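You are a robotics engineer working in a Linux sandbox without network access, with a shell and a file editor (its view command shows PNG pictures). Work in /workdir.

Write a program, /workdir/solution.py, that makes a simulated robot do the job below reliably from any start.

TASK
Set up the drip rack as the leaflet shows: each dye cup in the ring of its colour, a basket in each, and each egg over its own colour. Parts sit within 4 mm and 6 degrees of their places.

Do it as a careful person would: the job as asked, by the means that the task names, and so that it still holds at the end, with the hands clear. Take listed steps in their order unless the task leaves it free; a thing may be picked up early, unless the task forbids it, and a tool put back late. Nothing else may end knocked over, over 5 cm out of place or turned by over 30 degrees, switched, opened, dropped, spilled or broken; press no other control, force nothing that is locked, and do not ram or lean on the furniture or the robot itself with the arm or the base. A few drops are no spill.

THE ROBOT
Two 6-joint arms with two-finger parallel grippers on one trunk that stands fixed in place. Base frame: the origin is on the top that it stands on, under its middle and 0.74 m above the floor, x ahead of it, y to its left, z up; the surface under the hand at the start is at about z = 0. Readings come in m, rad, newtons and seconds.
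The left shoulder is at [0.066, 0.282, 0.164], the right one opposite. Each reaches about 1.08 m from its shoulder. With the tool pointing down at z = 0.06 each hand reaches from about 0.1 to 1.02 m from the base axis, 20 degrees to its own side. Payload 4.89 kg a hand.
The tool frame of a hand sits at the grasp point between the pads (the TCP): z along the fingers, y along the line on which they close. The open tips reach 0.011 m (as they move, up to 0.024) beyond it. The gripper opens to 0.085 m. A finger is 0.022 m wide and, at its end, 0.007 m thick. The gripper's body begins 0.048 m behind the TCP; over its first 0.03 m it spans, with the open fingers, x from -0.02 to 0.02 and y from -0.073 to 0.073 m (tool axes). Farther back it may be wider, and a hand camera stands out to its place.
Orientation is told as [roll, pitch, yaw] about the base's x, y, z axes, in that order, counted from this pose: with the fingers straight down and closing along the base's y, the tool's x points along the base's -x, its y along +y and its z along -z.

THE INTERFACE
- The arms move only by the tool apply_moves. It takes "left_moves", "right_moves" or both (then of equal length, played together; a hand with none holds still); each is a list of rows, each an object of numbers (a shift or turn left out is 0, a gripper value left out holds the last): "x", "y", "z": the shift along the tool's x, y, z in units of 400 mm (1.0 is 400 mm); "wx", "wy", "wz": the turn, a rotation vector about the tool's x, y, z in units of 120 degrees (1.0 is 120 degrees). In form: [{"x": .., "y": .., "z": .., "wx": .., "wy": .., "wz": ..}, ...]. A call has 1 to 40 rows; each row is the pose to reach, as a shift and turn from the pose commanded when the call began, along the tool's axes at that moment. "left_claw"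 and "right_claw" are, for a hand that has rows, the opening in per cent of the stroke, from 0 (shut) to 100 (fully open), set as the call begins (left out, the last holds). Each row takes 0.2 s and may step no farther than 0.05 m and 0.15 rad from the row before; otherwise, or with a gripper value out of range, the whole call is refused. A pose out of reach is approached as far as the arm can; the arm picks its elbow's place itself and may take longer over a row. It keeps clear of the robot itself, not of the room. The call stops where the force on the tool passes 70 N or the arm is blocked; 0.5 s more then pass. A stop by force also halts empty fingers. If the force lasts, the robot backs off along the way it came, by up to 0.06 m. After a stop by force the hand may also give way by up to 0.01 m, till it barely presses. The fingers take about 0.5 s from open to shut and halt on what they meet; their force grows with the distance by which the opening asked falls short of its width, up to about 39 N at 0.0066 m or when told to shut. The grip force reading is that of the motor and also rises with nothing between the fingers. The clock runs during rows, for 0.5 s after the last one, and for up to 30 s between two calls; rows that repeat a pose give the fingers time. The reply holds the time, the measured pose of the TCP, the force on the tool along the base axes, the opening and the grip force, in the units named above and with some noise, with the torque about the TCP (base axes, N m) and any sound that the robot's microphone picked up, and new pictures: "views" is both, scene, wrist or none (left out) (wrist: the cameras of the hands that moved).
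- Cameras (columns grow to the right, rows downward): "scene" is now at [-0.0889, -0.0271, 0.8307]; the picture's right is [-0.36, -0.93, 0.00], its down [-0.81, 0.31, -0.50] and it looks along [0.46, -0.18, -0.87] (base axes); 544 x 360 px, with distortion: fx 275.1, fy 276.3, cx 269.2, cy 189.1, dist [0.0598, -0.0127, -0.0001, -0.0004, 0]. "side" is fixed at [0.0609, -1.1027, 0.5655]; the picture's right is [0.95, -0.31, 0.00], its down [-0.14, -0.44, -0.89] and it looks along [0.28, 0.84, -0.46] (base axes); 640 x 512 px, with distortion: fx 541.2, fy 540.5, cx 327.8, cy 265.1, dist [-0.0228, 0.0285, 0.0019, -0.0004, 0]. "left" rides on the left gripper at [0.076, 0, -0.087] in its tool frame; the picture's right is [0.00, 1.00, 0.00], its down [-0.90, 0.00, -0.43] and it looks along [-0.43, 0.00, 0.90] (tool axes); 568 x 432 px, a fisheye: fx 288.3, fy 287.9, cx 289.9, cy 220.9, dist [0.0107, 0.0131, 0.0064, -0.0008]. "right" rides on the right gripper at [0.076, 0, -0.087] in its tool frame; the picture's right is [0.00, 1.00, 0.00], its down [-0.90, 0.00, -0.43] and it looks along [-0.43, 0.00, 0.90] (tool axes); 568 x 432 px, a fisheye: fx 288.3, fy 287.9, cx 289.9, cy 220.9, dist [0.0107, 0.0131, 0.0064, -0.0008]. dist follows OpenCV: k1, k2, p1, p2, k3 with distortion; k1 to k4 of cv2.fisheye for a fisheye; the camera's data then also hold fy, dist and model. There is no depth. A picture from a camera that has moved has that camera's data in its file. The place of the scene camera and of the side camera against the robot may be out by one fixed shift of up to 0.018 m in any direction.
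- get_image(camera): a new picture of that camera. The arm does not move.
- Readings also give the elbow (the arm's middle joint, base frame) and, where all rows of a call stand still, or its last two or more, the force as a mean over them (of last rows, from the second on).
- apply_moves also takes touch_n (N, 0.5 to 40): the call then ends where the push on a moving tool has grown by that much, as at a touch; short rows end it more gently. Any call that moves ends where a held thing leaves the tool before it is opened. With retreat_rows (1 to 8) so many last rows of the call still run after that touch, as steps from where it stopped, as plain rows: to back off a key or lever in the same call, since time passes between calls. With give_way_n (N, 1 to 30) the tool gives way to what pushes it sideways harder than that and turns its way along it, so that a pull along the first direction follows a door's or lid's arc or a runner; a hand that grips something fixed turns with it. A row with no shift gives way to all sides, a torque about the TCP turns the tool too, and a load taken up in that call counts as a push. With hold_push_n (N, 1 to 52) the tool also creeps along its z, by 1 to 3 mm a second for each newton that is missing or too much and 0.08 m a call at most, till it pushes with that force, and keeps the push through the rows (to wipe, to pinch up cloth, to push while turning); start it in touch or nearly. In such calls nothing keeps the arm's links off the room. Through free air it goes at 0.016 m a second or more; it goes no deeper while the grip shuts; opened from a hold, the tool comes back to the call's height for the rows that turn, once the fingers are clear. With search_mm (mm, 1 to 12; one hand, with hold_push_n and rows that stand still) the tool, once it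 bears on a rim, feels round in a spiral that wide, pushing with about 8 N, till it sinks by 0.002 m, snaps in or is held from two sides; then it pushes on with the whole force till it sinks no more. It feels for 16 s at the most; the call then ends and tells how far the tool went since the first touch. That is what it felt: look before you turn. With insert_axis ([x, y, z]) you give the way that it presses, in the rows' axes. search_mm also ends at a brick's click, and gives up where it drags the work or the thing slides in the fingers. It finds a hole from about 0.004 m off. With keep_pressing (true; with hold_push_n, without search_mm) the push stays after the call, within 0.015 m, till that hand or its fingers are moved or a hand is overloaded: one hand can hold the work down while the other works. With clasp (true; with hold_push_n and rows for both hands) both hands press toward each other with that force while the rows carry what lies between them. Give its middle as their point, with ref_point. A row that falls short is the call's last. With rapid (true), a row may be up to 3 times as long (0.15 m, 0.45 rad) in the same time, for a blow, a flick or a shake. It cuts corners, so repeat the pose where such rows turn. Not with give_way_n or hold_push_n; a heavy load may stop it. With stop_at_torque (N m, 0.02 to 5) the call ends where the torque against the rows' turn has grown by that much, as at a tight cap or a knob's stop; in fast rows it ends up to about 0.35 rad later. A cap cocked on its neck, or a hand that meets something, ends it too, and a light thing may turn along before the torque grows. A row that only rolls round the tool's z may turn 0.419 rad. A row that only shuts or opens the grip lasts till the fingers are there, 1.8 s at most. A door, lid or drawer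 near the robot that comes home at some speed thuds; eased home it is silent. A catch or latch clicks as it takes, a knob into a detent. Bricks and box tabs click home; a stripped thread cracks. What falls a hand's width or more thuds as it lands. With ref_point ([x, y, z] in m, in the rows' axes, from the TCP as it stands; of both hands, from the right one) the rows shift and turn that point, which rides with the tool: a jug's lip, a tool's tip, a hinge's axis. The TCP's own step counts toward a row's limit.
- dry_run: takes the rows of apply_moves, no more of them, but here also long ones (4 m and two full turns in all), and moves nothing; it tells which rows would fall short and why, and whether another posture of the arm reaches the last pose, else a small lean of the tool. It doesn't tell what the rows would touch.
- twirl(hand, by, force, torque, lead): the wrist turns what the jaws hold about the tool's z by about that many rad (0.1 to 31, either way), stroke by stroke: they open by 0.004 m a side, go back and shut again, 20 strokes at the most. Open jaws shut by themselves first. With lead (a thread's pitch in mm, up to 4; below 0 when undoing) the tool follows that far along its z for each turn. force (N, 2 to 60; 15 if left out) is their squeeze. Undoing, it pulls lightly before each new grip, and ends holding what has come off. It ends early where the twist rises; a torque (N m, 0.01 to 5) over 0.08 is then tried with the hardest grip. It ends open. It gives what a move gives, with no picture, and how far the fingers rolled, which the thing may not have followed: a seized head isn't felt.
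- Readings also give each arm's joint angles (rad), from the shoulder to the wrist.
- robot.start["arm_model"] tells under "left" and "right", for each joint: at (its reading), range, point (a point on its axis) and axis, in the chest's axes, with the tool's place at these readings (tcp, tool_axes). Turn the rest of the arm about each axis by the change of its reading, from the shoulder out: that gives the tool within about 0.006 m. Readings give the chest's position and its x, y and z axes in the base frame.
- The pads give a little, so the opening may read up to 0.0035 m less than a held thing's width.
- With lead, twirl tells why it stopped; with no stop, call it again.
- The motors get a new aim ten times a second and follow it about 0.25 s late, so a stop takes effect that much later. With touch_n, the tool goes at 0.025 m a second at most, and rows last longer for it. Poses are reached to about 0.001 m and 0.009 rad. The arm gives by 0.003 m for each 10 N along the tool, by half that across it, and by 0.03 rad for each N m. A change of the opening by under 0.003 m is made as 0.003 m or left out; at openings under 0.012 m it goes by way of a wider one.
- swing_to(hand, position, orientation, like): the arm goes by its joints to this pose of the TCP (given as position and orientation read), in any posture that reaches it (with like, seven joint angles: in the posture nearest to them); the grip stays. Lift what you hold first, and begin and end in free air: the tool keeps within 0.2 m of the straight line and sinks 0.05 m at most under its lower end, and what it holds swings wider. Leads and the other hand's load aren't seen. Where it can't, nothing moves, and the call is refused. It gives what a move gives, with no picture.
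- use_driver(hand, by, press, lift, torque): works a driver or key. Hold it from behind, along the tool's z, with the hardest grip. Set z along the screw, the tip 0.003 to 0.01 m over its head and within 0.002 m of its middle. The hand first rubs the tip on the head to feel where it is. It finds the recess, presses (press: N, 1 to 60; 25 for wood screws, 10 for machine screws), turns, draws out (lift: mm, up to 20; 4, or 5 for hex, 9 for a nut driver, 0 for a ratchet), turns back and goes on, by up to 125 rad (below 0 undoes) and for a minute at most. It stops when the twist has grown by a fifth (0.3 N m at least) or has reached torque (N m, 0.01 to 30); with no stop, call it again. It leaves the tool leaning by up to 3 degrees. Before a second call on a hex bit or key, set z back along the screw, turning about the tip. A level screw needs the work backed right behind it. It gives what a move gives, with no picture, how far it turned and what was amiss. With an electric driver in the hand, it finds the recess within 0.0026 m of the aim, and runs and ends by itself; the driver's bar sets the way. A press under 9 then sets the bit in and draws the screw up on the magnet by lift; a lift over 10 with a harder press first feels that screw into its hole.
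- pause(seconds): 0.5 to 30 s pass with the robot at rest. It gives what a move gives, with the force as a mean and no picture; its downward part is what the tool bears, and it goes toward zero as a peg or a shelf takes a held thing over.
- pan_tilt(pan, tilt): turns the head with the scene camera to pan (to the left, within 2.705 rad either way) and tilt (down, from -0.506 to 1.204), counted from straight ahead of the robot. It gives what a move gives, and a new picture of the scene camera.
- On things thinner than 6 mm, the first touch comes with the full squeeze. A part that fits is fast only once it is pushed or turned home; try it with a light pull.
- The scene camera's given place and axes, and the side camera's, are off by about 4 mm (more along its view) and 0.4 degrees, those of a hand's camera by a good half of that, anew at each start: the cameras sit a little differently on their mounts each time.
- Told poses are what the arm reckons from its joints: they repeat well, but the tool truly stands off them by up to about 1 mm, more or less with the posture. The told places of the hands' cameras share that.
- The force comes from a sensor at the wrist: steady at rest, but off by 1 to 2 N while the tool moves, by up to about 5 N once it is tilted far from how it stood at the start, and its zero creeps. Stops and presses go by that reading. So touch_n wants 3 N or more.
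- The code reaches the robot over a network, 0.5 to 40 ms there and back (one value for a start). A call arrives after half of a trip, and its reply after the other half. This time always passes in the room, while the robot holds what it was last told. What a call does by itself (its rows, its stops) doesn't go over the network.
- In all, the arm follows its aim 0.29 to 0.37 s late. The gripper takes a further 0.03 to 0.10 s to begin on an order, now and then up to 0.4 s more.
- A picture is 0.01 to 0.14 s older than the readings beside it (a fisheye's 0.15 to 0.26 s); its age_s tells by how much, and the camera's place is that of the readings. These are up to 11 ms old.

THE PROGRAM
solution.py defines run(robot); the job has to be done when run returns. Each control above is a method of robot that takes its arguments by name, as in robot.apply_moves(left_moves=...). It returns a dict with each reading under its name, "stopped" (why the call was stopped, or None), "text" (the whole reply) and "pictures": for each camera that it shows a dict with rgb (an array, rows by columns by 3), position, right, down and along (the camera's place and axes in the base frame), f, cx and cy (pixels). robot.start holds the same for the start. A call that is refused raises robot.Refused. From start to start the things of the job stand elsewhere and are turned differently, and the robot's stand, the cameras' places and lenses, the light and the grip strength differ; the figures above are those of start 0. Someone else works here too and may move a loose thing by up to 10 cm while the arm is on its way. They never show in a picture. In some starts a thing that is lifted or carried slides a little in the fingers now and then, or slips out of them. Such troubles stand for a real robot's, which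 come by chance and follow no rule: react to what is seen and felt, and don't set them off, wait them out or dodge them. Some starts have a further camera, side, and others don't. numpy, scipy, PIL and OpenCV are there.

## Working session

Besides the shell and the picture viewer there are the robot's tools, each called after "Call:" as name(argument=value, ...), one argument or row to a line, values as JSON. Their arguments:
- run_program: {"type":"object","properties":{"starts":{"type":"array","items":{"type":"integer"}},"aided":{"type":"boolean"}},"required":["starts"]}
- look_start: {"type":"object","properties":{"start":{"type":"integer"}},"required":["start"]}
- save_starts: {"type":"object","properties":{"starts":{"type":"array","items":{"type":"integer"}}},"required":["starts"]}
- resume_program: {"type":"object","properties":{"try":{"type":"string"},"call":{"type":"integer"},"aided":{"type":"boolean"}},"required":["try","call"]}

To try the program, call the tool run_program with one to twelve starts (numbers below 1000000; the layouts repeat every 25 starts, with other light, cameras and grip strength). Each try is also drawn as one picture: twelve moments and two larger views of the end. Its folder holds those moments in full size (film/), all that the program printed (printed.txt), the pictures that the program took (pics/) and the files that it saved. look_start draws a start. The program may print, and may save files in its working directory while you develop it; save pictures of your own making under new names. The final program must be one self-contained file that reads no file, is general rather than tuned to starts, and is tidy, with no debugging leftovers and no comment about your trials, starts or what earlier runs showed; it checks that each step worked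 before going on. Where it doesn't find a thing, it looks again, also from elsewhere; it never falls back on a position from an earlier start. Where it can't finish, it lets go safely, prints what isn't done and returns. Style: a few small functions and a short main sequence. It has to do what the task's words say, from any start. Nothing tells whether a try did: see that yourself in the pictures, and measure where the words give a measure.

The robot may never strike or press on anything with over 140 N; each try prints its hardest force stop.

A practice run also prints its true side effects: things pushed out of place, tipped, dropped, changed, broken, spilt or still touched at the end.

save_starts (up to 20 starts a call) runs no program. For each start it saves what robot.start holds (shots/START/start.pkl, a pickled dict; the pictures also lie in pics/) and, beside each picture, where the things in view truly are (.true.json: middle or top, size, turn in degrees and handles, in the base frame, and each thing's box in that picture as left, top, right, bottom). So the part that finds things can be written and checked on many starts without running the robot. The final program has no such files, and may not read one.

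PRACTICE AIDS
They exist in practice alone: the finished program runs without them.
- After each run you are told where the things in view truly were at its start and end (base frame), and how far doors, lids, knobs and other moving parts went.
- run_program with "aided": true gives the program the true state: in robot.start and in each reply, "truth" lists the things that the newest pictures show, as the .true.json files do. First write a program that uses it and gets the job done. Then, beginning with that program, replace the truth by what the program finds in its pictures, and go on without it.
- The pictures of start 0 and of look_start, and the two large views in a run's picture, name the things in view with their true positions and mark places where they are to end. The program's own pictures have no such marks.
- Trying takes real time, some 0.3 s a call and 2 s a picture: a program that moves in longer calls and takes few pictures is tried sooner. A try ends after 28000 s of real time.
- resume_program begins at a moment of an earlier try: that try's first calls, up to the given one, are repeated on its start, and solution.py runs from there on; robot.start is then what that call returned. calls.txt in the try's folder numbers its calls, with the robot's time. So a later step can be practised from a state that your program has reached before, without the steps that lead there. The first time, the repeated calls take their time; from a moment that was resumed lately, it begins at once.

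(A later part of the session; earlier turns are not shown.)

```bash
cd /workdir && cat src/50_job.py
```

```text
# ---------------------------------------------------------------- the job

NEAR = 0.05         # height of the last look before a grip or a release
DETOUR = 4          # cost of setting a part down on the way
HANDOVER = 2        # further cost if the left arm brings it there
ORDER = (CUP, BASKET, EGG)
SQUEEZE = {CUP: 0.005, BASKET: 0.005, EGG: 0.0035}      # by how much the opening asked falls short of the width
STRICTNESS = (0.55, 0.55, 0.6, 0.6, 0.7, 0.7, 0.8, 0.9, 1, np.inf)  # share of the tolerance let pass, by corrections made
SWEEP = np.r_[frame(grid([0.46], np.linspace(0.2, -0.85, 7), [0.33]), -np.pi / 2 * Z),
              frame(grid([0.33], np.linspace(-0.95, 0.1, 7), [0.33]), np.pi / 2 * Z)] @ DOWN
OVER_RACK = frame([(0, 0, 0.2), (-0.03, -0.06, 0.2), (-0.03, 0.06, 0.2), (0, 0, 0.2)]) @ about(Z, np.array([90, 0, 0, -90])) @ DOWN


def error(part, goal):
    """How far a part is off a goal, as a share of what the task allows."""
    angle = turn_between(goal, part.pose) if part.kind is BASKET else tilt(part.pose)
    return max(norm(part.place - goal[:3, 3]) / 0.004, angle / 6)


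class Job:
    """The work, and what is known of the table. The left arm only fetches what the right one can't get at."""

    def __init__(self, robot):
        self.right, self.left = Arm(robot, 'right'), Arm(robot, 'left')
        self.arm = self.right   # the one at work; the other is parked
        self.room, self.rack, self.slots, self.parts = UnseenRoom(), None, {}, []
        self.load = None        # the part in the hand, with its pose in the tool frame
        self.grip = self.origin = None      # how it is held, and where the tool took it
        self.failed, self.corrections, self.surveys = [], Counter(), 0

    def note(self, *what):
        pass

    # ---- what is where

    def seated(self, kind, ring):
        return next((part for part in self.parts if (part.kind, part.ring) == (kind, ring)), None)

    def holder(self, kind, ring):
        return self.rack if kind is CUP else self.seated(ORDER[ORDER.index(kind) - 1], ring)

    def seat(self, kind, ring):
        return self.rack.pose @ frame(self.slots[ring] + kind.seat * Z)

    def goal(self, kind, ring):
        """The seat of a part; an egg follows the axis of its basket, and a basket that of its cup half way."""
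        seat = self.seat(kind, ring)
        seat[:2, 3] += {CUP: 0, BASKET: 0.5, EGG: 1}[kind] * (self.holder(kind, ring).place - seat[:3, 3])[:2]
        return seat

    def sits(self, kind, ring):
        """Whether a part is well within the tolerance. A basket that bears an egg is left alone."""
        part = self.seated(kind, ring)
        return part and (error(part, self.goal(kind, ring)) < STRICTNESS[self.corrections[kind, ring]]
                         or kind is BASKET and self.seated(EGG, ring))

    def todo(self):
        """The kind of part whose turn it is, with each ring in which it doesn't sit yet."""
        stages = ([(kind, ring) for ring in COLOURS if not self.sits(kind, ring)] for kind in ORDER)
        return next((stage for stage in stages if stage), [])

    # ---- moving

    def other(self, arm):
        return self.left if arm is self.right else self.right

    def planner(self, arm, but=None):
        things = [part for part in [self.rack, *self.parts] if part not in (None, but)]
        return Planner(arm, self.other(arm), self.room, things, self.failed)

    def use(self, arm):
        """Park the other arm, and bring this one into the family of postures that it works in."""
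        if not self.other(arm).at(PARKED):
            self.other(arm).fold(PARKED)
        self.arm = arm
        if arm.at(PARKED) or not arm.at(arm.inverse(arm.pose)):
            arm.fold(READY)

    def expect(self, fine, tool, trouble='something is in the way'):
        """Check a step; a tool pose at which it failed is shunned from then on."""
        if not fine:
            self.failed.append(tool)
            raise Mishap(trouble)

    def move(self, goal, **options):
        self.expect(self.arm.straight(goal, **options), goal)

    def balls(self):
        """Balls that fill the hand and its load."""
        load = carry(self.load.pose, self.load.kind.skin[::23]) if self.load else np.zeros((0, 3))
        return np.r_[gripper(self.arm.gap), np.insert(load, 3, 0.01, 1)]

    def travel(self, goal):
        check(not np.isnan(self.arm.inverse(goal)).any(), 'out of reach')
        cost, way = self.planner(self.arm).route(goal, self.balls())
        self.expect(cost < np.inf and self.arm.follow(way, step=0.04), goal)

    def lower(self, goal, allowance):
        """Come down to a pose; the tool may touch something no farther from it than allowed."""
        self.move(raised(goal, 0.04))
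        self.arm.straight(goal, step=0.005, touch_n=5)
        self.expect(norm(self.arm.pose[:3, 3] - goal[:3, 3]) < allowance, goal)

    # ---- looking

    def look(self):
        self.arm.call([{}, {}], views='wrist')
        return View(self.arm.camera, self.arm.reply['pictures'][self.arm.name], self.arm.pose, self.arm.gap)

    def views(self, poses):
        """Pictures from those of some tool poses that the arm can get to."""
        views = []
        for pose in poses:
            with suppress(Mishap):
                self.travel(pose)
                views.append(self.look())
        check(views, 'there is nowhere to look from')
        return views

    def place_rack(self, views):
        """Find the rack, and learn from its rings how the camera sits on the hand."""
        rack, slots = find_rack(views)
        check(rack.match > 0.15 and len({slot[1] for slot in slots.values()}) == 4, 'the rack is not in sight')
        views += self.views(rack.pose @ OVER_RACK)
        rack = fit(rack, views, np.r_[FLAT, MOUNT] if not self.rack else FLAT)
        for part in self.parts:
            part.pose = rack.pose @ np.linalg.inv(self.rack.pose) @ part.pose
        self.rack, self.slots = rack, slots

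    def survey(self):
        """Find all that isn't in the rack yet, each time from other places."""
        views = self.views(frame(0.07 * np.sin(2.4 * self.surveys) * Y) @ SWEEP)
        self.surveys += 1
        self.parts = [part for part in self.parts if part.ring]
        if not self.rack or fit(self.rack, views, FLAT, (0.002, 0.001)).match < 0.15:
            self.place_rack(views)
        for kind, colour, count in [(kind, colour, 1) for kind in (CUP, EGG) for colour in COLOURS] + [(BASKET, 'white', 4)]:
            count -= sum((part.kind, part.colour) == (kind, colour) for part in self.parts)
            self.parts += find(kind, colour, views, self.parts, count) if count else []
        self.room = Room(views, [self.rack, *self.parts], self.arm.base)
        for kind, ring in self.todo():
            if not self.seated(kind, ring) and sum(part.kind is kind for part in self.parts) < 4:
                self.measure(kind, ring)

    def locate(self, part, view, least=0.3):
        """Make sure that a thing is still in its place; the calibrated camera tells how a loose part lies there."""
        seen = fit(part, [view], FLAT if self.arm is self.right else FREE, (0.004, 0.002, 0.001))
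        self.note('locate', seen)
        if seen.match < least or norm(seen.place - part.place) > 0.01:
            self.parts = [other for other in self.parts if other is not part]
            raise Mishap(f'the {part.colour} {part.kind.name} has gone')
        if part is not self.rack and not part.ring and self.arm is self.right:
            part.pose = turned(flipped(seen, [view], FLAT), [view], 0.25).pose

    def around(self, ring):
        """Tool poses from which the camera sees a ring's stack from several sides, as low as there is room for."""
        for side in (45, 135, 225, 315):
            turns, leans = grid([side, side - 20, side + 20], [-40, -25, -10, 5, 20]).T
            tools = self.seat(EGG, ring) @ about(Z, turns) @ about(Y, leans) @ DOWN @ frame(-0.075 * Z)
            costs = self.planner(self.arm).effort(tools, gripper(STROKE))
            if costs.min() < 4:
                yield tools[np.argmin(np.where(costs < 4, costs + leans / 8, np.inf))]

    def measure(self, kind, ring):
        """See whether a part is in a ring's stack, and how it sits there."""
        part = Part(kind, 'white' if kind is BASKET else ring, self.goal(kind, ring), ring=ring)
        self.parts.append(part)
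        try:
            seen = settled(part, self.holder(kind, ring), self.views(self.around(ring)))
        finally:
            self.parts.remove(part)
        self.note('seen', seen)
        if seen.match > 0.35:
            self.parts.append(seen)

    def confirm(self):
        """See from above the rack, with the hand well clear of it, that all eggs are still there."""
        for view, rings in zip(self.views(raised(self.rack.pose @ OVER_RACK[1:3], 0.04)), (COLOURS[2:], COLOURS[:2])):
            for ring in rings:
                self.locate(self.seated(EGG, ring), view)

    # ---- handling

    def holding(self):
        return self.load is not None and self.arm.gap > self.grip.width - 0.7 * SQUEEZE[self.load.kind]

    def take(self, part, grip):
        """Grip a part. False if, seen from close by, it lies otherwise than the grip was chosen for."""
        planned = part.pose
        self.travel(raised(planned @ grip.pose, LIFT))
        self.locate(part, self.look())
        if turn_between(planned, part.pose) > 20:
            return False
        self.move(raised(part.pose @ grip.pose, NEAR), opening=grip.opening)
        self.locate(part, self.look())
        check(turn_between(planned, part.pose) < 25, 'the part has been turned')
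        self.note('grip', part)
        self.lower(part.pose @ grip.pose, 0.004)
        self.parts.remove(part)
        self.grip, self.origin = grip, self.arm.pose
        self.load = Part(part.kind, part.colour, np.linalg.inv(self.origin) @ part.pose)
        self.load.pose[1, 3] = 0
        self.arm.call([{}] * 4, grip.width - SQUEEZE[part.kind])
        self.expect(self.holding(), self.origin, 'the grip missed')
        if part.kind is CUP and tilt(part.pose) > 45:
            self.draw_out()
        return True

    def draw_out(self):
        """Move the load sideways, just off the table, if there is more room over it there."""
        shifts = np.r_[[0 * Z], lathe(0.05, 0, 12)]
        tools = frame(shifts + 0.012 * Z) @ self.arm.pose
        costs = self.planner(self.arm).effort(tools, self.balls()) + norm(shifts) / 0.02
        self.note('draw', shifts[np.argmin(costs)].round(2), costs[0].round(1), costs.min().round(1))
        self.move(tools[np.argmin(costs)], step=0.01)

    def watch_load(self):
        """See that the part is still in the hand, and follow it if it has plainly slid or turned."""
        view = self.look()
        check(self.holding(), 'the part slipped out')
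        believed = replace(self.load, pose=self.arm.pose @ self.load.pose)
        seen = fit(believed, [view], FREE)
        turn = turn_between(seen.pose, believed.pose)
        slid = seen.match > 0.62 and (norm(seen.place - believed.place) > 0.0035 or turn > 4.5)
        self.note('load', seen, believed, slid)
        if slid:
            self.load.pose = np.linalg.inv(self.arm.pose) @ seen.pose
        return view

    def aim(self, goals):
        """The best tool pose for leaving the load at one of some goals, and that goal."""
        drops = np.repeat(np.arange(0.0005, 0.016, 0.002), len(goals))
        goals = np.tile(goals, (8, 1, 1))
        tools = raised(goals @ np.linalg.inv(self.load.pose), drops)
        costs = self.planner(self.arm).effort(tools, self.grip.balls) + (drops / 0.004) ** 2
        best = np.argmin(costs)
        check(costs[best] < np.inf, 'there is no room to put the part down')
        self.aimed = costs[best], drops[best]
        return tools[best], goals[best]

    def transfer(self, goal, holder):
        """Carry the load to just over a goal, in a holder or on the table; gives the goal in the spin chosen."""
        self.move(raised(self.arm.pose, LIFT), step=0.02)
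        self.watch_load()
        tool, goal = self.aim(goal @ spun(np.eye(4), 1 if self.load.kind is BASKET else 24))
        self.travel(raised(tool, LIFT))
        view = self.watch_load()
        if holder:
            self.locate(holder, view, 0.1)
        self.move(raised(self.aim([goal])[0], NEAR), step=0.02)
        return goal

    def put(self, goal):
        self.watch_load()
        tool = self.aim([goal])[0]
        self.note('aim', *self.aimed)
        self.lower(tool, 0.025 if self.load.kind is CUP else 0.015)
        self.release(self.grip)

    def release(self, grip):
        tool = self.arm.pose
        self.arm.call([{}] * 4, grip.opening)
        self.load = None
        self.move(raised(tool, NEAR), step=0.015)
        self.move(raised(tool, LIFT), opening=STROKE)

    def install(self, part, ring):
        """Put the part just taken in the rack. One that is only set right keeps its spin, so that errors cancel."""
        goal = self.goal(part.kind, ring)
        if part.ring and turn_between(part.pose, goal) < 30:
            self.move(raised(self.arm.pose, NEAR), step=0.02)
        else:
            goal = self.transfer(goal, self.holder(part.kind, ring))
        self.put(goal)
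        self.measure(part.kind, ring)
        check(self.seated(part.kind, ring), 'the part is not in the rack')

    def straighten(self, egg):
        """Take an egg by its sides where it sits, and rock it upright. The grip draws its basket toward the middle."""
        turn = unit(np.cross(egg.pose[:3, 2], Z)) * np.radians(tilt(egg.pose))
        pivot = egg.place + EGG.pivot * egg.pose[:3, 2]
        tool = self.planner(self.arm, egg).rocking(egg, pivot, turn, self.holder(EGG, egg.ring).place[2] + 0.003)
        check(tool is not None, 'there is no room for a grip')
        side = unit(tool[:3, 1] * [1, 1, 0])
        pull = 0.5 * dot(self.goal(BASKET, egg.ring)[:3, 3] - pivot, side) * side
        tool, pivot = frame(pull) @ tool, pivot + pull
        self.note('rock', egg, tool, pull)
        self.travel(raised(tool, 0.08))
        self.move(raised(tool, NEAR), opening=PINCH.opening)
        self.lower(tool, 0.004)
        self.parts.remove(egg)
        way = frame(pivot, np.linspace(0.1, 1.1, 11).clip(max=1)[:, None] * turn) @ frame(-pivot) @ self.arm.pose
        self.arm.call([{}] * 4, PINCH.width - SQUEEZE[EGG])
        self.arm.call(self.arm.rows(way))
        self.release(PINCH)
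        self.measure(EGG, egg.ring)

    def let_go(self):
        """Put back what is still held, and raise the open hand."""
        def rise():
            self.arm.straight(raised(self.arm.pose, np.clip(0.25 - self.arm.pose[2, 3], 0, LIFT)), step=0.02)

        self.arm.call([{}] * 2)
        if self.holding():
            rise()
            with suppress(Mishap):
                self.travel(raised(self.origin, LIFT))
            self.arm.straight(raised(self.arm.pose, self.origin[2, 3] - self.arm.pose[2, 3]), step=0.005, touch_n=5)
        if self.load:
            self.arm.call([{}] * 4, self.grip.opening)
        self.load = None
        rise()
        self.arm.call([{}] * 2, STROKE)

    # ---- choosing

    def stops(self, part):
        """Poses on the freest spots of the table where a part can be set down."""
        poses = [pose for pose in part.kind.stops if part.kind is EGG or tilt(pose) < tilt(part.pose) + 10]
        spots = grid(np.linspace(-0.9, 0.12, 36), np.linspace(0.16, 0.55, 14), [0])[:, [1, 0, 2]]
        free = np.minimum(self.room.clearance(spots), self.planner(self.right).things.query(spots)[0]).clip(max=0.13)
        score = free - 0.5 * (norm(spots - self.right.base) - 0.5) ** 2
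        best = [band[np.argmax(score[band])] for band in np.split(np.arange(len(spots)), 3)]
        return [stop for index in best if free[index] > 0.05 for pose in poses for stop in frame(spots[index]) @ spun(pose, 12)]

    def plan(self, part, ring, detours=False):
        """Cost, grip and arm of the best next move that brings a part toward a ring, and the stop on the way, if any."""
        def taking(arm):
            return self.planner(arm, part).efforts(kind, part.pose) + [grip.cost for grip in GRIPS[kind]]

        def leaving(arm, poses, drop=0.001):
            planner = self.planner(arm, part)
            return np.array([in_any_spin(kind, planner.efforts(kind, raised(pose, drop))) for pose in poses])

        def best(arm, stops, costs):
            stop, grip = np.unravel_index(np.argmin(costs), costs.shape)
            return costs[stop, grip], GRIPS[kind][grip], arm, stops[stop]

        kind = part.kind
        first, last = taking(self.right), leaving(self.right, [self.goal(kind, ring)], 0.007 if kind is EGG else 0.001)
        last[:, [not grip.final for grip in GRIPS[kind]]] = np.inf
        plans = [best(self.right, [None], first + last)]
        if detours and plans[0][0] > DETOUR + 3 and (stops := self.stops(part)):
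            between, onward = leaving(self.right, stops), np.inf
            for _ in range(3):
                onward = DETOUR + (between + np.r_[last, between + onward].min(0)).min(1, keepdims=True)
            plans.append(best(self.right, stops, first + between + onward))
            fetch = taking(self.left) + HANDOVER
            if min(fetch) < min(first):
                plans.append(best(self.left, stops, fetch + leaving(self.left, stops) + onward))
        return min(plans, key=lambda plan: plan[0])

    def choices(self):
        """Pairs of a part and a ring that could be next; a part that sits badly stays with its ring."""
        for kind, ring in self.todo():
            loose = [part for part in self.parts if part.kind is kind and not part.ring and part.colour in (ring, 'white')]
            for part in [self.seated(kind, ring)] if self.seated(kind, ring) else loose:
                yield part, ring

    def bring(self):
        """Make the easiest move that is due."""
        choices = list(self.choices())
        check(choices, 'a part is not in sight')
        for part, ring in sorted(choices, key=lambda choice: (not choice[0].ring, self.plan(*choice)[0])):
            self.corrections[part.kind, ring] += bool(part.ring)
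            if part.kind is EGG and part.ring and tilt(part.pose) < 30:
                return self.straighten(part)
            cost, grip, arm, stop = self.plan(part, ring, detours=True)
            if cost < RISKY:
                break
        self.note('plan', part, ring, cost, grip, stop, arm)
        check(cost < RISKY, 'there is no room for a grip')
        self.use(arm)
        if not self.take(part, grip):
            return
        if stop is None:
            self.install(part, ring)
        else:
            self.put(self.transfer(stop, None))
            self.use(self.right)
            self.survey()

    def report(self):
        for kind in ORDER:
            for ring in COLOURS:
                part = self.seated(kind, ring)
                if not part or error(part, self.seat(kind, ring)) > 1:
                    print(f'Not done: the {kind.name} of the {ring} ring is', 'off its place.' if part else 'not in the rack.')


def run(robot):
    job = Job(robot)
    for _ in range(12):
        try:
            job.use(job.right)
            job.survey()
            for _ in range(40):
                if job.todo():
                    job.bring()
            job.confirm()
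            break
        except (Mishap, robot.Refused) as trouble:
            job.note('mishap', trouble)
            job.let_go()
    job.report()
```

Call:
run_program(
  starts=[723,733,763,718,704,702,745,731,739,734],
  aided=true,
)

```text
start 723: the program ran to its end; ended at 1110 s after 543 calls; force stops 0; side effects: none; picture: runs/027_start723/film.png
truly, at the start (base frame, m): red dye cup middle [0.379, -0.412, 0.038], turned -22.0 degrees; drip basket middle [0.255, -0.911, 0.026], turned -70.0 degrees; red egg middle [0.139, -0.606, 0.021], turned -85.0 degrees; yellow dye cup middle [0.268, -0.34, 0.038], turned 55.0 degrees; drip basket middle [0.311, -1.018, 0.026], turned -85.0 degrees; yellow egg middle [0.142, -0.729, 0.021], turned -172.0 degrees; green dye cup middle [0.206, -0.449, 0.038], turned 86.0 degrees; drip basket middle [0.424, -0.97, 0.026], turned 82.0 degrees; green egg middle [0.159, -0.99, 0.021], turned -168.0 degrees; blue dye cup middle [0.535, -0.407, 0.038], turned 115.0 degrees; drip basket middle [0.544, -1.02, 0.026], turned 76.0 degrees; blue egg middle [0.144, -0.868, 0.021], turned 80.0 degrees; clear cover middle [0.412, -0.22, 0.054], turned -90.0 degrees; egg tray middle [0.435, -0.035, 0.021], turned -90.0 degrees; green pen holder middle [0.34, -1.255, 0.042], turned -90.0 degrees; egg tray middle [0.277, -0.035, 0.021], turned -90.0 degrees
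truly, at the end (base frame, m): red dye cup middle [0.418, -0.573, 0.056], turned -104.0 degrees; drip basket middle [0.255, -0.911, 0.026], turned -70.0 degrees; red egg middle [0.139, -0.606, 0.021], turned -85.0 degrees; yellow dye cup middle [0.417, -0.662, 0.056], turned -135.0 degrees; drip basket middle [0.311, -1.018, 0.026], turned -85.0 degrees; yellow egg middle [0.142, -0.729, 0.021], turned -172.0 degrees; green dye cup middle [0.417, -0.75, 0.056], turned -9.0 degrees; drip basket middle [0.424, -0.97, 0.026], turned 82.0 degrees; green egg middle [0.159, -0.99, 0.021], turned -168.0 degrees; blue dye cup middle [0.418, -0.838, 0.056], turned -50.0 degrees; drip basket middle [0.544, -1.02, 0.026], turned 76.0 degrees; blue egg middle [0.144, -0.868, 0.021], turned 80.0 degrees; drip rack middle [0.417, -0.705, 0.025], turned -90.0 degrees; leaflet middle [0.586, -0.727, 0.133], turned -91.0 degrees; egg holder middle [0.272, -0.705, 0.007], turned -90.0 degrees
EXC ring, cost, grip, stop, arm)
    ~~~~~~~~~^^^^^^^^^^^^^^^^^^^^^^^^^^^^^^^^^^^^^^^^^^^
  File "/workdir/exp6.py", line 12, in note
    if what=='plan' and (a[0].kind is not CUP or s.arm.robot.n>720): raise Stop
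                                                                     ^^^^^^^^^^
exp6.Stop

start 733: the program ran to its end; ended at 1654 s after 768 calls; force stops 0; side effects: dr cup green was dropped, not set down; dr cup blue was dropped, not set down; dr cup yellow was dropped, not set down; picture: runs/027_start733/film.png
truly, at the start (base frame, m): red dye cup middle [0.21, -0.392, 0.038], turned 57.0 degrees; drip basket middle [0.176, -0.63, 0.026], turned -178.0 degrees; red egg middle [0.317, -0.809, 0.021], turned -9.0 degrees; yellow dye cup middle [0.6, -0.296, 0.038], turned 6.0 degrees; drip basket middle [0.133, -0.821, 0.026], turned -58.0 degrees; yellow egg middle [0.272, -0.503, 0.035], turned -90.0 degrees; green dye cup middle [0.213, -0.282, 0.038], turned 172.0 degrees; drip basket middle [0.454, -0.911, 0.026], turned 90.0 degrees; green egg middle [0.146, -0.537, 0.021], turned -62.0 degrees; blue dye cup middle [0.469, -0.308, 0.038], turned 147.0 degrees; drip basket middle [0.555, -0.918, 0.026], turned 160.0 degrees; blue egg middle [0.324, -0.432, 0.021], turned -163.0 degrees; clear cover middle [0.412, -0.12, 0.054], turned -90.0 degrees; steel post middle [0.262, -0.155, 0.066], turned -90.0 degrees; egg holder middle [0.272, -0.605, 0.007], turned -90.0 degrees; egg tray middle [0.435, 0.065, 0.021], turned -90.0 degrees
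truly, at the end (base frame, m): red dye cup middle [0.184, -0.903, 0.031], turned -179.0 degrees; drip basket middle [0.176, -0.63, 0.026], turned -178.0 degrees; red egg middle [0.317, -0.809, 0.021], turned -9.0 degrees; yellow dye cup middle [0.417, -0.561, 0.056], turned -176.0 degrees; drip basket middle [0.133, -0.821, 0.026], turned -58.0 degrees; yellow egg middle [0.272, -0.503, 0.035], turned -90.0 degrees; green dye cup middle [0.167, -0.335, 0.031], turned 110.0 degrees; drip basket middle [0.454, -0.911, 0.026], turned 90.0 degrees; green egg middle [0.146, -0.537, 0.021], turned -62.0 degrees; blue dye cup middle [0.372, -0.332, 0.031], turned 137.0 degrees; drip basket middle [0.555, -0.918, 0.026], turned 160.0 degrees; blue egg middle [0.324, -0.432, 0.021], turned -163.0 degrees; egg tray middle [0.277, 0.065, 0.021], turned -90.0 degrees; egg tray middle [0.435, 0.065, 0.021], turned -90.0 degrees; leaflet middle [0.621, 0.245, 0.133], turned -90.0 degrees; carrying knob middle [0.262, -0.07, 0.017], turned -90.0 degrees
EXC ring, cost, grip, stop, arm)
    ~~~~~~~~~^^^^^^^^^^^^^^^^^^^^^^^^^^^^^^^^^^^^^^^^^^^
  File "/workdir/exp6.py", line 12, in note
    if what=='plan' and (a[0].kind is not CUP or s.arm.robot.n>720): raise Stop
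                                                                     ^^^^^^^^^^
exp6.Stop

start 763: the program ran to its end; ended at 1228 s after 520 calls; force stops 0; side effects: none; picture: runs/027_start763/film.png
truly, at the start (base frame, m): red dye cup middle [0.302, -0.265, 0.038], turned -89.0 degrees; drip basket middle [0.28, -0.816, 0.026], turned -163.0 degrees; red egg middle [0.43, -0.881, 0.021], turned 73.0 degrees; yellow dye cup middle [0.189, -0.348, 0.038], turned -178.0 degrees; drip basket middle [0.158, -0.87, 0.026], turned 178.0 degrees; yellow egg middle [0.59, -0.347, 0.021], turned -144.0 degrees; green dye cup middle [0.14, -0.626, 0.038], turned -36.0 degrees; drip basket middle [0.419, -0.968, 0.026], turned 93.0 degrees; green egg middle [0.182, -0.782, 0.021], turned -78.0 degrees; blue dye cup middle [0.489, -0.337, 0.038], turned -87.0 degrees; drip basket middle [0.292, -0.947, 0.026], turned 166.0 degrees; blue egg middle [0.333, -0.355, 0.021], turned 166.0 degrees; clear cover middle [0.412, -0.12, 0.054], turned -90.0 degrees; egg tray middle [0.435, 0.065, 0.021], turned -90.0 degrees; steel post middle [0.262, -0.155, 0.066], turned -90.0 degrees; carrying knob middle [0.262, -0.07, 0.017], turned -90.0 degrees
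truly, at the end (base frame, m): red dye cup middle [0.417, -0.474, 0.056], turned -25.0 degrees; drip basket middle [0.28, -0.816, 0.026], turned -163.0 degrees; red egg middle [0.43, -0.881, 0.021], turned 73.0 degrees; yellow dye cup middle [0.418, -0.561, 0.056], turned -175.0 degrees; drip basket middle [0.158, -0.87, 0.026], turned 178.0 degrees; yellow egg middle [0.59, -0.347, 0.021], turned -144.0 degrees; green dye cup middle [0.417, -0.65, 0.056], turned -27.0 degrees; drip basket middle [0.419, -0.968, 0.026], turned 93.0 degrees; green egg middle [0.182, -0.782, 0.021], turned -78.0 degrees; blue dye cup middle [0.492, -0.468, 0.059], turned -166.0 degrees; drip basket middle [0.292, -0.947, 0.026], turned 166.0 degrees; blue egg middle [0.333, -0.355, 0.021], turned 166.0 degrees; drip rack middle [0.417, -0.605, 0.025], turned -90.0 degrees; leaflet middle [0.605, -0.657, 0.133], turned -92.0 degrees; egg holder middle [0.272, -0.605, 0.007], turned -90.0 degrees
EXC :
  File "/workdir/dev.py", line 80, in main
    prog.run(spy)
    ~~~~~~~~^^^^^
  File "/workdir/prog.py", line 1195, in run
    job.note('mishap', trouble)
    ~~~~~~~~^^^^^^^^^^^^^^^^^^^
  File "/workdir/exp6.py", line 11, in note
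    if s.lost>2: raise Stop
                 ^^^^^^^^^^
exp6.Stop

start 718: the program ran to its end; ended at 1292 s after 591 calls; force stops 0; side effects: dr cup blue was dropped, not set down; dr cup green was dropped, not set down; picture: runs/027_start718/film.png
truly, at the start (base frame, m): red dye cup middle [0.421, -0.219, 0.038], turned 118.0 degrees; drip basket middle [0.367, -0.884, 0.026], turned 73.0 degrees; red egg middle [0.136, -0.604, 0.021], turned -105.0 degrees; yellow dye cup middle [0.298, -0.267, 0.038], turned 33.0 degrees; drip basket middle [0.136, -0.814, 0.026], turned 164.0 degrees; yellow egg middle [0.201, -0.46, 0.021], turned 116.0 degrees; green dye cup middle [0.163, -0.258, 0.038], turned 50.0 degrees; drip basket middle [0.175, -0.707, 0.026], turned 173.0 degrees; green egg middle [0.358, -0.771, 0.021], turned -89.0 degrees; blue dye cup middle [0.555, -0.163, 0.038], turned 136.0 degrees; drip basket middle [0.539, -0.764, 0.026], turned -106.0 degrees; blue egg middle [0.308, -0.467, 0.035], turned -97.0 degrees; clear cover middle [0.412, -0.02, 0.054], turned -90.0 degrees; purple felt pen middle [0.197, -1.054, 0.018], turned 90.0 degrees; green pen holder middle [0.34, -1.055, 0.042], turned -90.0 degrees; pen rest middle [0.197, -1.049, 0.009], turned 90.0 degrees
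truly, at the end (base frame, m): red dye cup middle [0.416, -0.372, 0.056], turned 58.0 degrees; drip basket middle [0.367, -0.884, 0.026], turned 73.0 degrees; red egg middle [0.136, -0.604, 0.021], turned -105.0 degrees; yellow dye cup middle [0.416, -0.46, 0.056], turned 102.0 degrees; drip basket middle [0.136, -0.814, 0.026], turned 164.0 degrees; yellow egg middle [0.201, -0.46, 0.021], turned 116.0 degrees; green dye cup middle [0.417, -0.548, 0.056], turned -70.0 degrees; drip basket middle [0.175, -0.707, 0.026], turned 173.0 degrees; green egg middle [0.358, -0.771, 0.021], turned -89.0 degrees; blue dye cup middle [0.417, -0.636, 0.056], turned -177.0 degrees; drip basket middle [0.539, -0.764, 0.026], turned -106.0 degrees; blue egg middle [0.308, -0.467, 0.035], turned -97.0 degrees; drip rack middle [0.417, -0.505, 0.025], turned -90.0 degrees; egg holder middle [0.304, -0.501, 0.007], turned -97.0 degrees; leaflet middle [0.589, -0.469, 0.133], turned -89.0 degrees; steel post middle [0.262, -0.055, 0.066], turned -90.0 degrees
EXC ring, cost, grip, stop, arm)
    ~~~~~~~~~^^^^^^^^^^^^^^^^^^^^^^^^^^^^^^^^^^^^^^^^^^^
  File "/workdir/exp6.py", line 12, in note
    if what=='plan' and (a[0].kind is not CUP or s.arm.robot.n>720): raise Stop
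                                                                     ^^^^^^^^^^
exp6.Stop

start 704: the program ran to its end; ended at 1117 s after 543 calls; force stops 0; side effects: none; picture: runs/027_start704/film.png
truly, at the start (base frame, m): red dye cup middle [0.104, 0.026, 0.038], turned 94.0 degrees; drip basket middle [0.304, -0.523, 0.026], turned 17.0 degrees; red egg middle [0.288, -0.331, 0.035], turned -88.0 degrees; yellow dye cup middle [0.325, 0.004, 0.038], turned 174.0 degrees; drip basket middle [0.14, -0.61, 0.026], turned 154.0 degrees; yellow egg middle [0.166, -0.279, 0.021], turned 100.0 degrees; green dye cup middle [0.149, -0.13, 0.038], turned 125.0 degrees; drip basket middle [0.28, -0.642, 0.026], turned -73.0 degrees; green egg middle [0.29, -0.098, 0.021], turned -153.0 degrees; blue dye cup middle [0.548, 0.077, 0.038], turned 27.0 degrees; drip basket middle [0.587, -0.611, 0.026], turned -9.0 degrees; blue egg middle [0.183, -0.377, 0.021], turned 155.0 degrees; green pen holder middle [0.34, -0.855, 0.042], turned -90.0 degrees; clear cover middle [0.412, 0.18, 0.054], turned -90.0 degrees; leaflet middle [0.585, -1.02, 0.133], turned -90.0 degrees; thumb nut middle [0.272, -0.86, 0.008], turned -90.0 degrees
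truly, at the end (base frame, m): red dye cup middle [0.418, -0.174, 0.056], turned 1.0 degrees; drip basket middle [0.304, -0.523, 0.026], turned 17.0 degrees; red egg middle [0.288, -0.331, 0.035], turned -88.0 degrees; yellow dye cup middle [0.417, -0.262, 0.056], turned -52.0 degrees; drip basket middle [0.14, -0.61, 0.026], turned 154.0 degrees; yellow egg middle [0.166, -0.279, 0.021], turned 100.0 degrees; green dye cup middle [0.417, -0.35, 0.056], turned 47.0 degrees; drip basket middle [0.28, -0.642, 0.026], turned -73.0 degrees; green egg middle [0.29, -0.098, 0.021], turned -153.0 degrees; blue dye cup middle [0.417, -0.438, 0.056], turned 57.0 degrees; drip basket middle [0.587, -0.611, 0.026], turned -9.0 degrees; blue egg middle [0.183, -0.377, 0.021], turned 155.0 degrees; drip rack middle [0.417, -0.305, 0.025], turned -90.0 degrees; egg holder middle [0.287, -0.297, 0.007], turned -88.0 degrees; leaflet middle [0.591, -0.262, 0.133], turned -90.0 degrees
EXC ring, cost, grip, stop, arm)
    ~~~~~~~~~^^^^^^^^^^^^^^^^^^^^^^^^^^^^^^^^^^^^^^^^^^^
  File "/workdir/exp6.py", line 12, in note
    if what=='plan' and (a[0].kind is not CUP or s.arm.robot.n>720): raise Stop
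                                                                     ^^^^^^^^^^
exp6.Stop

start 702: the program ran to its end; ended at 1550 s after 730 calls; force stops 0; side effects: dr cup red was dropped, not set down; dr cup blue was dropped, not set down; dr cup yellow was dropped, not set down; picture: runs/027_start702/film.png
truly, at the start (base frame, m): red dye cup middle [0.355, 0.219, 0.038], turned 108.0 degrees; drip basket middle [0.148, -0.284, 0.026], turned 11.0 degrees; red egg middle [0.3, -0.297, 0.021], turned 113.0 degrees; yellow dye cup middle [0.31, 0.116, 0.038], turned -84.0 degrees; drip basket middle [0.261, -0.419, 0.026], turned -100.0 degrees; yellow egg middle [0.145, 0.094, 0.021], turned 145.0 degrees; green dye cup middle [0.461, 0.172, 0.038], turned 34.0 degrees; drip basket middle [0.382, -0.407, 0.026], turned -82.0 degrees; green egg middle [0.169, -0.028, 0.021], turned 45.0 degrees; blue dye cup middle [0.638, 0.182, 0.038], turned -33.0 degrees; drip basket middle [0.584, -0.426, 0.026], turned -126.0 degrees; blue egg middle [0.185, -0.165, 0.021], turned -38.0 degrees; leaflet middle [0.595, -0.111, 0.133], turned -88.0 degrees; clear cover middle [0.412, 0.38, 0.054], turned -90.0 degrees; drip rack middle [0.417, -0.105, 0.025], turned -90.0 degrees; egg tray middle [0.435, 0.565, 0.021], turned -90.0 degrees
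truly, at the end (base frame, m): red dye cup middle [0.416, 0.027, 0.056], turned -46.0 degrees; drip basket middle [0.148, -0.284, 0.026], turned 11.0 degrees; red egg middle [0.3, -0.297, 0.021], turned 113.0 degrees; yellow dye cup middle [0.417, -0.061, 0.056], turned -101.0 degrees; drip basket middle [0.264, -0.415, 0.026], turned -93.0 degrees; yellow egg middle [0.132, 0.08, 0.021], turned -134.0 degrees; green dye cup middle [0.417, -0.148, 0.056], turned 32.0 degrees; drip basket middle [0.382, -0.407, 0.026], turned -82.0 degrees; green egg middle [0.169, -0.028, 0.021], turned 45.0 degrees; blue dye cup middle [0.258, 0.198, 0.038], turned -1.0 degrees; drip basket middle [0.647, -0.461, 0.026], turned 146.0 degrees; blue egg middle [0.185, -0.165, 0.021], turned -38.0 degrees; drip rack middle [0.417, -0.105, 0.025], turned -90.0 degrees; egg holder middle [0.27, -0.106, 0.007], turned -88.0 degrees; leaflet middle [0.595, -0.111, 0.133], turned -88.0 degrees
EXC ring, cost, grip, stop, arm)
    ~~~~~~~~~^^^^^^^^^^^^^^^^^^^^^^^^^^^^^^^^^^^^^^^^^^^
  File "/workdir/exp6.py", line 12, in note
    if what=='plan' and (a[0].kind is not CUP or s.arm.robot.n>720): raise Stop
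                                                                     ^^^^^^^^^^
exp6.Stop

start 745: the program ran to its end; ended at 1562 s after 737 calls; force stops 0; side effects: dr cup blue was dropped, not set down; dr cup yellow was dropped, not set down; dr cup red was dropped, not set down; dr cup green was dropped, not set down; picture: runs/027_start745/film.png
truly, at the start (base frame, m): red dye cup middle [0.352, -0.049, 0.038], turned -100.0 degrees; drip basket middle [0.213, -0.476, 0.026], turned -106.0 degrees; red egg middle [0.161, -0.236, 0.021], turned -107.0 degrees; yellow dye cup middle [0.256, 0.055, 0.038], turned -2.0 degrees; drip basket middle [0.116, -0.601, 0.026], turned 88.0 degrees; yellow egg middle [0.253, -0.029, 0.021], turned 23.0 degrees; green dye cup middle [0.186, -0.35, 0.038], turned 29.0 degrees; drip basket middle [0.292, -0.62, 0.026], turned 168.0 degrees; green egg middle [0.312, -0.408, 0.035], turned -93.0 degrees; blue dye cup middle [0.575, 0.068, 0.038], turned -27.0 degrees; drip basket middle [0.559, -0.557, 0.026], turned 115.0 degrees; blue egg middle [0.131, -0.044, 0.021], turned 94.0 degrees; clear cover middle [0.412, 0.18, 0.054], turned -90.0 degrees; leaflet middle [0.597, -0.247, 0.133], turned -94.0 degrees; steel post middle [0.262, 0.145, 0.066], turned -90.0 degrees; wooden block middle [0.262, 0.145, 0.017], turned -90.0 degrees
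truly, at the end (base frame, m): red dye cup middle [0.417, -0.174, 0.056], turned 87.0 degrees; drip basket middle [0.213, -0.476, 0.026], turned -106.0 degrees; red egg middle [0.161, -0.236, 0.021], turned -107.0 degrees; yellow dye cup middle [0.418, -0.262, 0.056], turned 35.0 degrees; drip basket middle [0.116, -0.601, 0.026], turned 88.0 degrees; yellow egg middle [0.253, -0.029, 0.021], turned 23.0 degrees; green dye cup middle [0.418, -0.35, 0.056], turned 161.0 degrees; drip basket middle [0.292, -0.62, 0.026], turned 168.0 degrees; green egg middle [0.312, -0.408, 0.035], turned -93.0 degrees; blue dye cup middle [0.417, -0.438, 0.056], turned 107.0 degrees; drip basket middle [0.559, -0.557, 0.026], turned 115.0 degrees; blue egg middle [0.118, -0.043, 0.021], turned 173.0 degrees; drip rack middle [0.417, -0.305, 0.025], turned -90.0 degrees; egg holder middle [0.317, -0.306, 0.007], turned -93.0 degrees; leaflet middle [0.597, -0.247, 0.133], turned -94.0 degrees; steel post middle [0.262, 0.145, 0.066], turned -90.0 degrees
EXC ring, cost, grip, stop, arm)
    ~~~~~~~~~^^^^^^^^^^^^^^^^^^^^^^^^^^^^^^^^^^^^^^^^^^^
  File "/workdir/exp6.py", line 12, in note
    if what=='plan' and (a[0].kind is not CUP or s.arm.robot.n>720): raise Stop
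                                                                     ^^^^^^^^^^
exp6.Stop

start 731: the program ran to its end; ended at 985 s after 459 calls; force stops 0; side effects: none; picture: runs/027_start731/film.png
truly, at the start (base frame, m): red dye cup middle [0.119, 0.06, 0.038], turned 110.0 degrees; drip basket middle [0.15, -0.234, 0.026], turned -71.0 degrees; red egg middle [0.263, -0.544, 0.021], turned 111.0 degrees; yellow dye cup middle [0.269, 0.023, 0.038], turned -1.0 degrees; drip basket middle [0.406, -0.468, 0.026], turned 169.0 degrees; yellow egg middle [0.18, -0.346, 0.021], turned 81.0 degrees; green dye cup middle [0.149, -0.079, 0.038], turned -156.0 degrees; drip basket middle [0.403, -0.586, 0.026], turned 28.0 degrees; green egg middle [0.294, -0.411, 0.021], turned -129.0 degrees; blue dye cup middle [0.513, 0.116, 0.038], turned -14.0 degrees; drip basket middle [0.563, -0.502, 0.026], turned 153.0 degrees; blue egg middle [0.358, 0.033, 0.021], turned -102.0 degrees; leaflet middle [0.592, -0.204, 0.133], turned -87.0 degrees; clear cover middle [0.412, 0.28, 0.054], turned -90.0 degrees; drip rack middle [0.417, -0.205, 0.025], turned -90.0 degrees; steel post middle [0.262, 0.245, 0.066], turned -90.0 degrees
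truly, at the end (base frame, m): red dye cup middle [0.417, -0.072, 0.056], turned -31.0 degrees; drip basket middle [0.15, -0.234, 0.026], turned -71.0 degrees; red egg middle [0.263, -0.544, 0.021], turned 111.0 degrees; yellow dye cup middle [0.417, -0.16, 0.056], turned -9.0 degrees; drip basket middle [0.406, -0.468, 0.026], turned 169.0 degrees; yellow egg middle [0.18, -0.346, 0.021], turned 81.0 degrees; green dye cup middle [0.417, -0.248, 0.056], turned -114.0 degrees; drip basket middle [0.403, -0.586, 0.026], turned 28.0 degrees; green egg middle [0.294, -0.411, 0.021], turned -129.0 degrees; blue dye cup middle [0.418, -0.336, 0.056], turned -172.0 degrees; drip basket middle [0.563, -0.502, 0.026], turned 153.0 degrees; blue egg middle [0.348, 0.034, 0.021], turned -178.0 degrees; drip rack middle [0.417, -0.205, 0.025], turned -90.0 degrees; egg holder middle [0.272, -0.205, 0.007], turned -90.0 degrees; leaflet middle [0.592, -0.204, 0.133], turned -87.0 degrees
EXC ring, cost, grip, stop, arm)
    ~~~~~~~~~^^^^^^^^^^^^^^^^^^^^^^^^^^^^^^^^^^^^^^^^^^^
  File "/workdir/exp6.py", line 12, in note
    if what=='plan' and (a[0].kind is not CUP or s.arm.robot.n>720): raise Stop
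                                                                     ^^^^^^^^^^
exp6.Stop

start 739: the program ran to its end; ended at 1003 s after 492 calls; force stops 0; side effects: dr cup yellow was dropped, not set down; dr cup blue was dropped, not set down; dr cup red was dropped, not set down; dr cup green was dropped, not set down; picture: runs/027_start739/film.png
truly, at the start (base frame, m): red dye cup middle [0.211, 0.165, 0.038], turned -172.0 degrees; drip basket middle [0.152, -0.312, 0.026], turned 13.0 degrees; red egg middle [0.279, -0.204, 0.035], turned -93.0 degrees; yellow dye cup middle [0.344, 0.138, 0.038], turned -70.0 degrees; drip basket middle [0.187, -0.524, 0.026], turned -76.0 degrees; yellow egg middle [0.286, -0.068, 0.035], turned -93.0 degrees; green dye cup middle [0.279, 0.02, 0.038], turned -98.0 degrees; drip basket middle [0.289, -0.377, 0.026], turned 44.0 degrees; green egg middle [0.136, -0.14, 0.021], turned -126.0 degrees; blue dye cup middle [0.501, 0.102, 0.038], turned 153.0 degrees; drip basket middle [0.406, -0.504, 0.026], turned 31.0 degrees; blue egg middle [0.184, -0.045, 0.021], turned -177.0 degrees; leaflet middle [0.613, -0.201, 0.133], turned -90.0 degrees; clear cover middle [0.412, 0.28, 0.054], turned -90.0 degrees; egg tray middle [0.435, 0.465, 0.021], turned -90.0 degrees; leaflet middle [0.621, 0.645, 0.133], turned -90.0 degrees
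truly, at the end (base frame, m): red dye cup middle [0.416, -0.073, 0.056], turned -83.0 degrees; drip basket middle [0.152, -0.312, 0.026], turned 13.0 degrees; red egg middle [0.279, -0.204, 0.035], turned -93.0 degrees; yellow dye cup middle [0.416, -0.161, 0.056], turned -64.0 degrees; drip basket middle [0.187, -0.524, 0.026], turned -76.0 degrees; yellow egg middle [0.285, -0.068, 0.035], turned -94.0 degrees; green dye cup middle [0.416, -0.249, 0.056], turned 51.0 degrees; drip basket middle [0.289, -0.377, 0.026], turned 44.0 degrees; green egg middle [0.125, -0.135, 0.021], turned 156.0 degrees; blue dye cup middle [0.417, -0.337, 0.056], turned -178.0 degrees; drip basket middle [0.406, -0.504, 0.026], turned 31.0 degrees; blue egg middle [0.174, -0.107, 0.021], turned -82.0 degrees; drip rack middle [0.417, -0.205, 0.025], turned -90.0 degrees; egg holder middle [0.281, -0.17, 0.007], turned -93.0 degrees; leaflet middle [0.613, -0.201, 0.133], turned -90.0 degrees
EXC ring, cost, grip, stop, arm)
    ~~~~~~~~~^^^^^^^^^^^^^^^^^^^^^^^^^^^^^^^^^^^^^^^^^^^
  File "/workdir/exp6.py", line 12, in note
    if what=='plan' and (a[0].kind is not CUP or s.arm.robot.n>720): raise Stop
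                                                                     ^^^^^^^^^^
exp6.Stop

start 734: the program ran to its end; ended at 980 s after 489 calls; force stops 0; side effects: dr cup yellow was dropped, not set down; dr cup green was dropped, not set down; dr cup red was dropped, not set down; dr cup blue was dropped, not set down; picture: runs/027_start734/film.png
truly, at the start (base frame, m): red dye cup middle [0.41, 0.2, 0.038], turned -1.0 degrees; drip basket middle [0.241, -0.396, 0.026], turned 94.0 degrees; red egg middle [0.201, -0.134, 0.021], turned 90.0 degrees; yellow dye cup middle [0.306, 0.206, 0.038], turned 178.0 degrees; drip basket middle [0.38, -0.508, 0.026], turned 91.0 degrees; yellow egg middle [0.168, -0.269, 0.021], turned 105.0 degrees; green dye cup middle [0.224, 0.093, 0.038], turned -104.0 degrees; drip basket middle [0.397, -0.412, 0.026], turned 85.0 degrees; green egg middle [0.14, -0.021, 0.021], turned 26.0 degrees; blue dye cup middle [0.618, 0.148, 0.038], turned -5.0 degrees; drip basket middle [0.611, -0.435, 0.026], turned 57.0 degrees; blue egg middle [0.259, -0.293, 0.021], turned 107.0 degrees; leaflet middle [0.592, -0.13, 0.133], turned -86.0 degrees; clear cover middle [0.412, 0.38, 0.054], turned -90.0 degrees; drip rack middle [0.417, -0.105, 0.025], turned -90.0 degrees; egg tray middle [0.435, 0.565, 0.021], turned -90.0 degrees
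truly, at the end (base frame, m): red dye cup middle [0.417, 0.026, 0.056], turned -179.0 degrees; drip basket middle [0.241, -0.396, 0.026], turned 94.0 degrees; red egg middle [0.201, -0.134, 0.021], turned 90.0 degrees; yellow dye cup middle [0.416, -0.062, 0.056], turned 40.0 degrees; drip basket middle [0.38, -0.508, 0.026], turned 91.0 degrees; yellow egg middle [0.168, -0.269, 0.021], turned 105.0 degrees; green dye cup middle [0.417, -0.149, 0.056], turned 12.0 degrees; drip basket middle [0.397, -0.412, 0.026], turned 85.0 degrees; green egg middle [0.14, -0.021, 0.021], turned 26.0 degrees; blue dye cup middle [0.416, -0.238, 0.056], turned 1.0 degrees; drip basket middle [0.611, -0.435, 0.026], turned 57.0 degrees; blue egg middle [0.259, -0.293, 0.021], turned 107.0 degrees; drip rack middle [0.417, -0.105, 0.025], turned -90.0 degrees; egg holder middle [0.272, -0.105, 0.007], turned -90.0 degrees; leaflet middle [0.592, -0.13, 0.133], turned -86.0 degrees
EXC ring, cost, grip, stop, arm)
    ~~~~~~~~~^^^^^^^^^^^^^^^^^^^^^^^^^^^^^^^^^^^^^^^^^^^
  File "/workdir/exp6.py", line 12, in note
    if what=='plan' and (a[0].kind is not CUP or s.arm.robot.n>720): raise Stop
                                                                     ^^^^^^^^^^
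exp6.Stop
```

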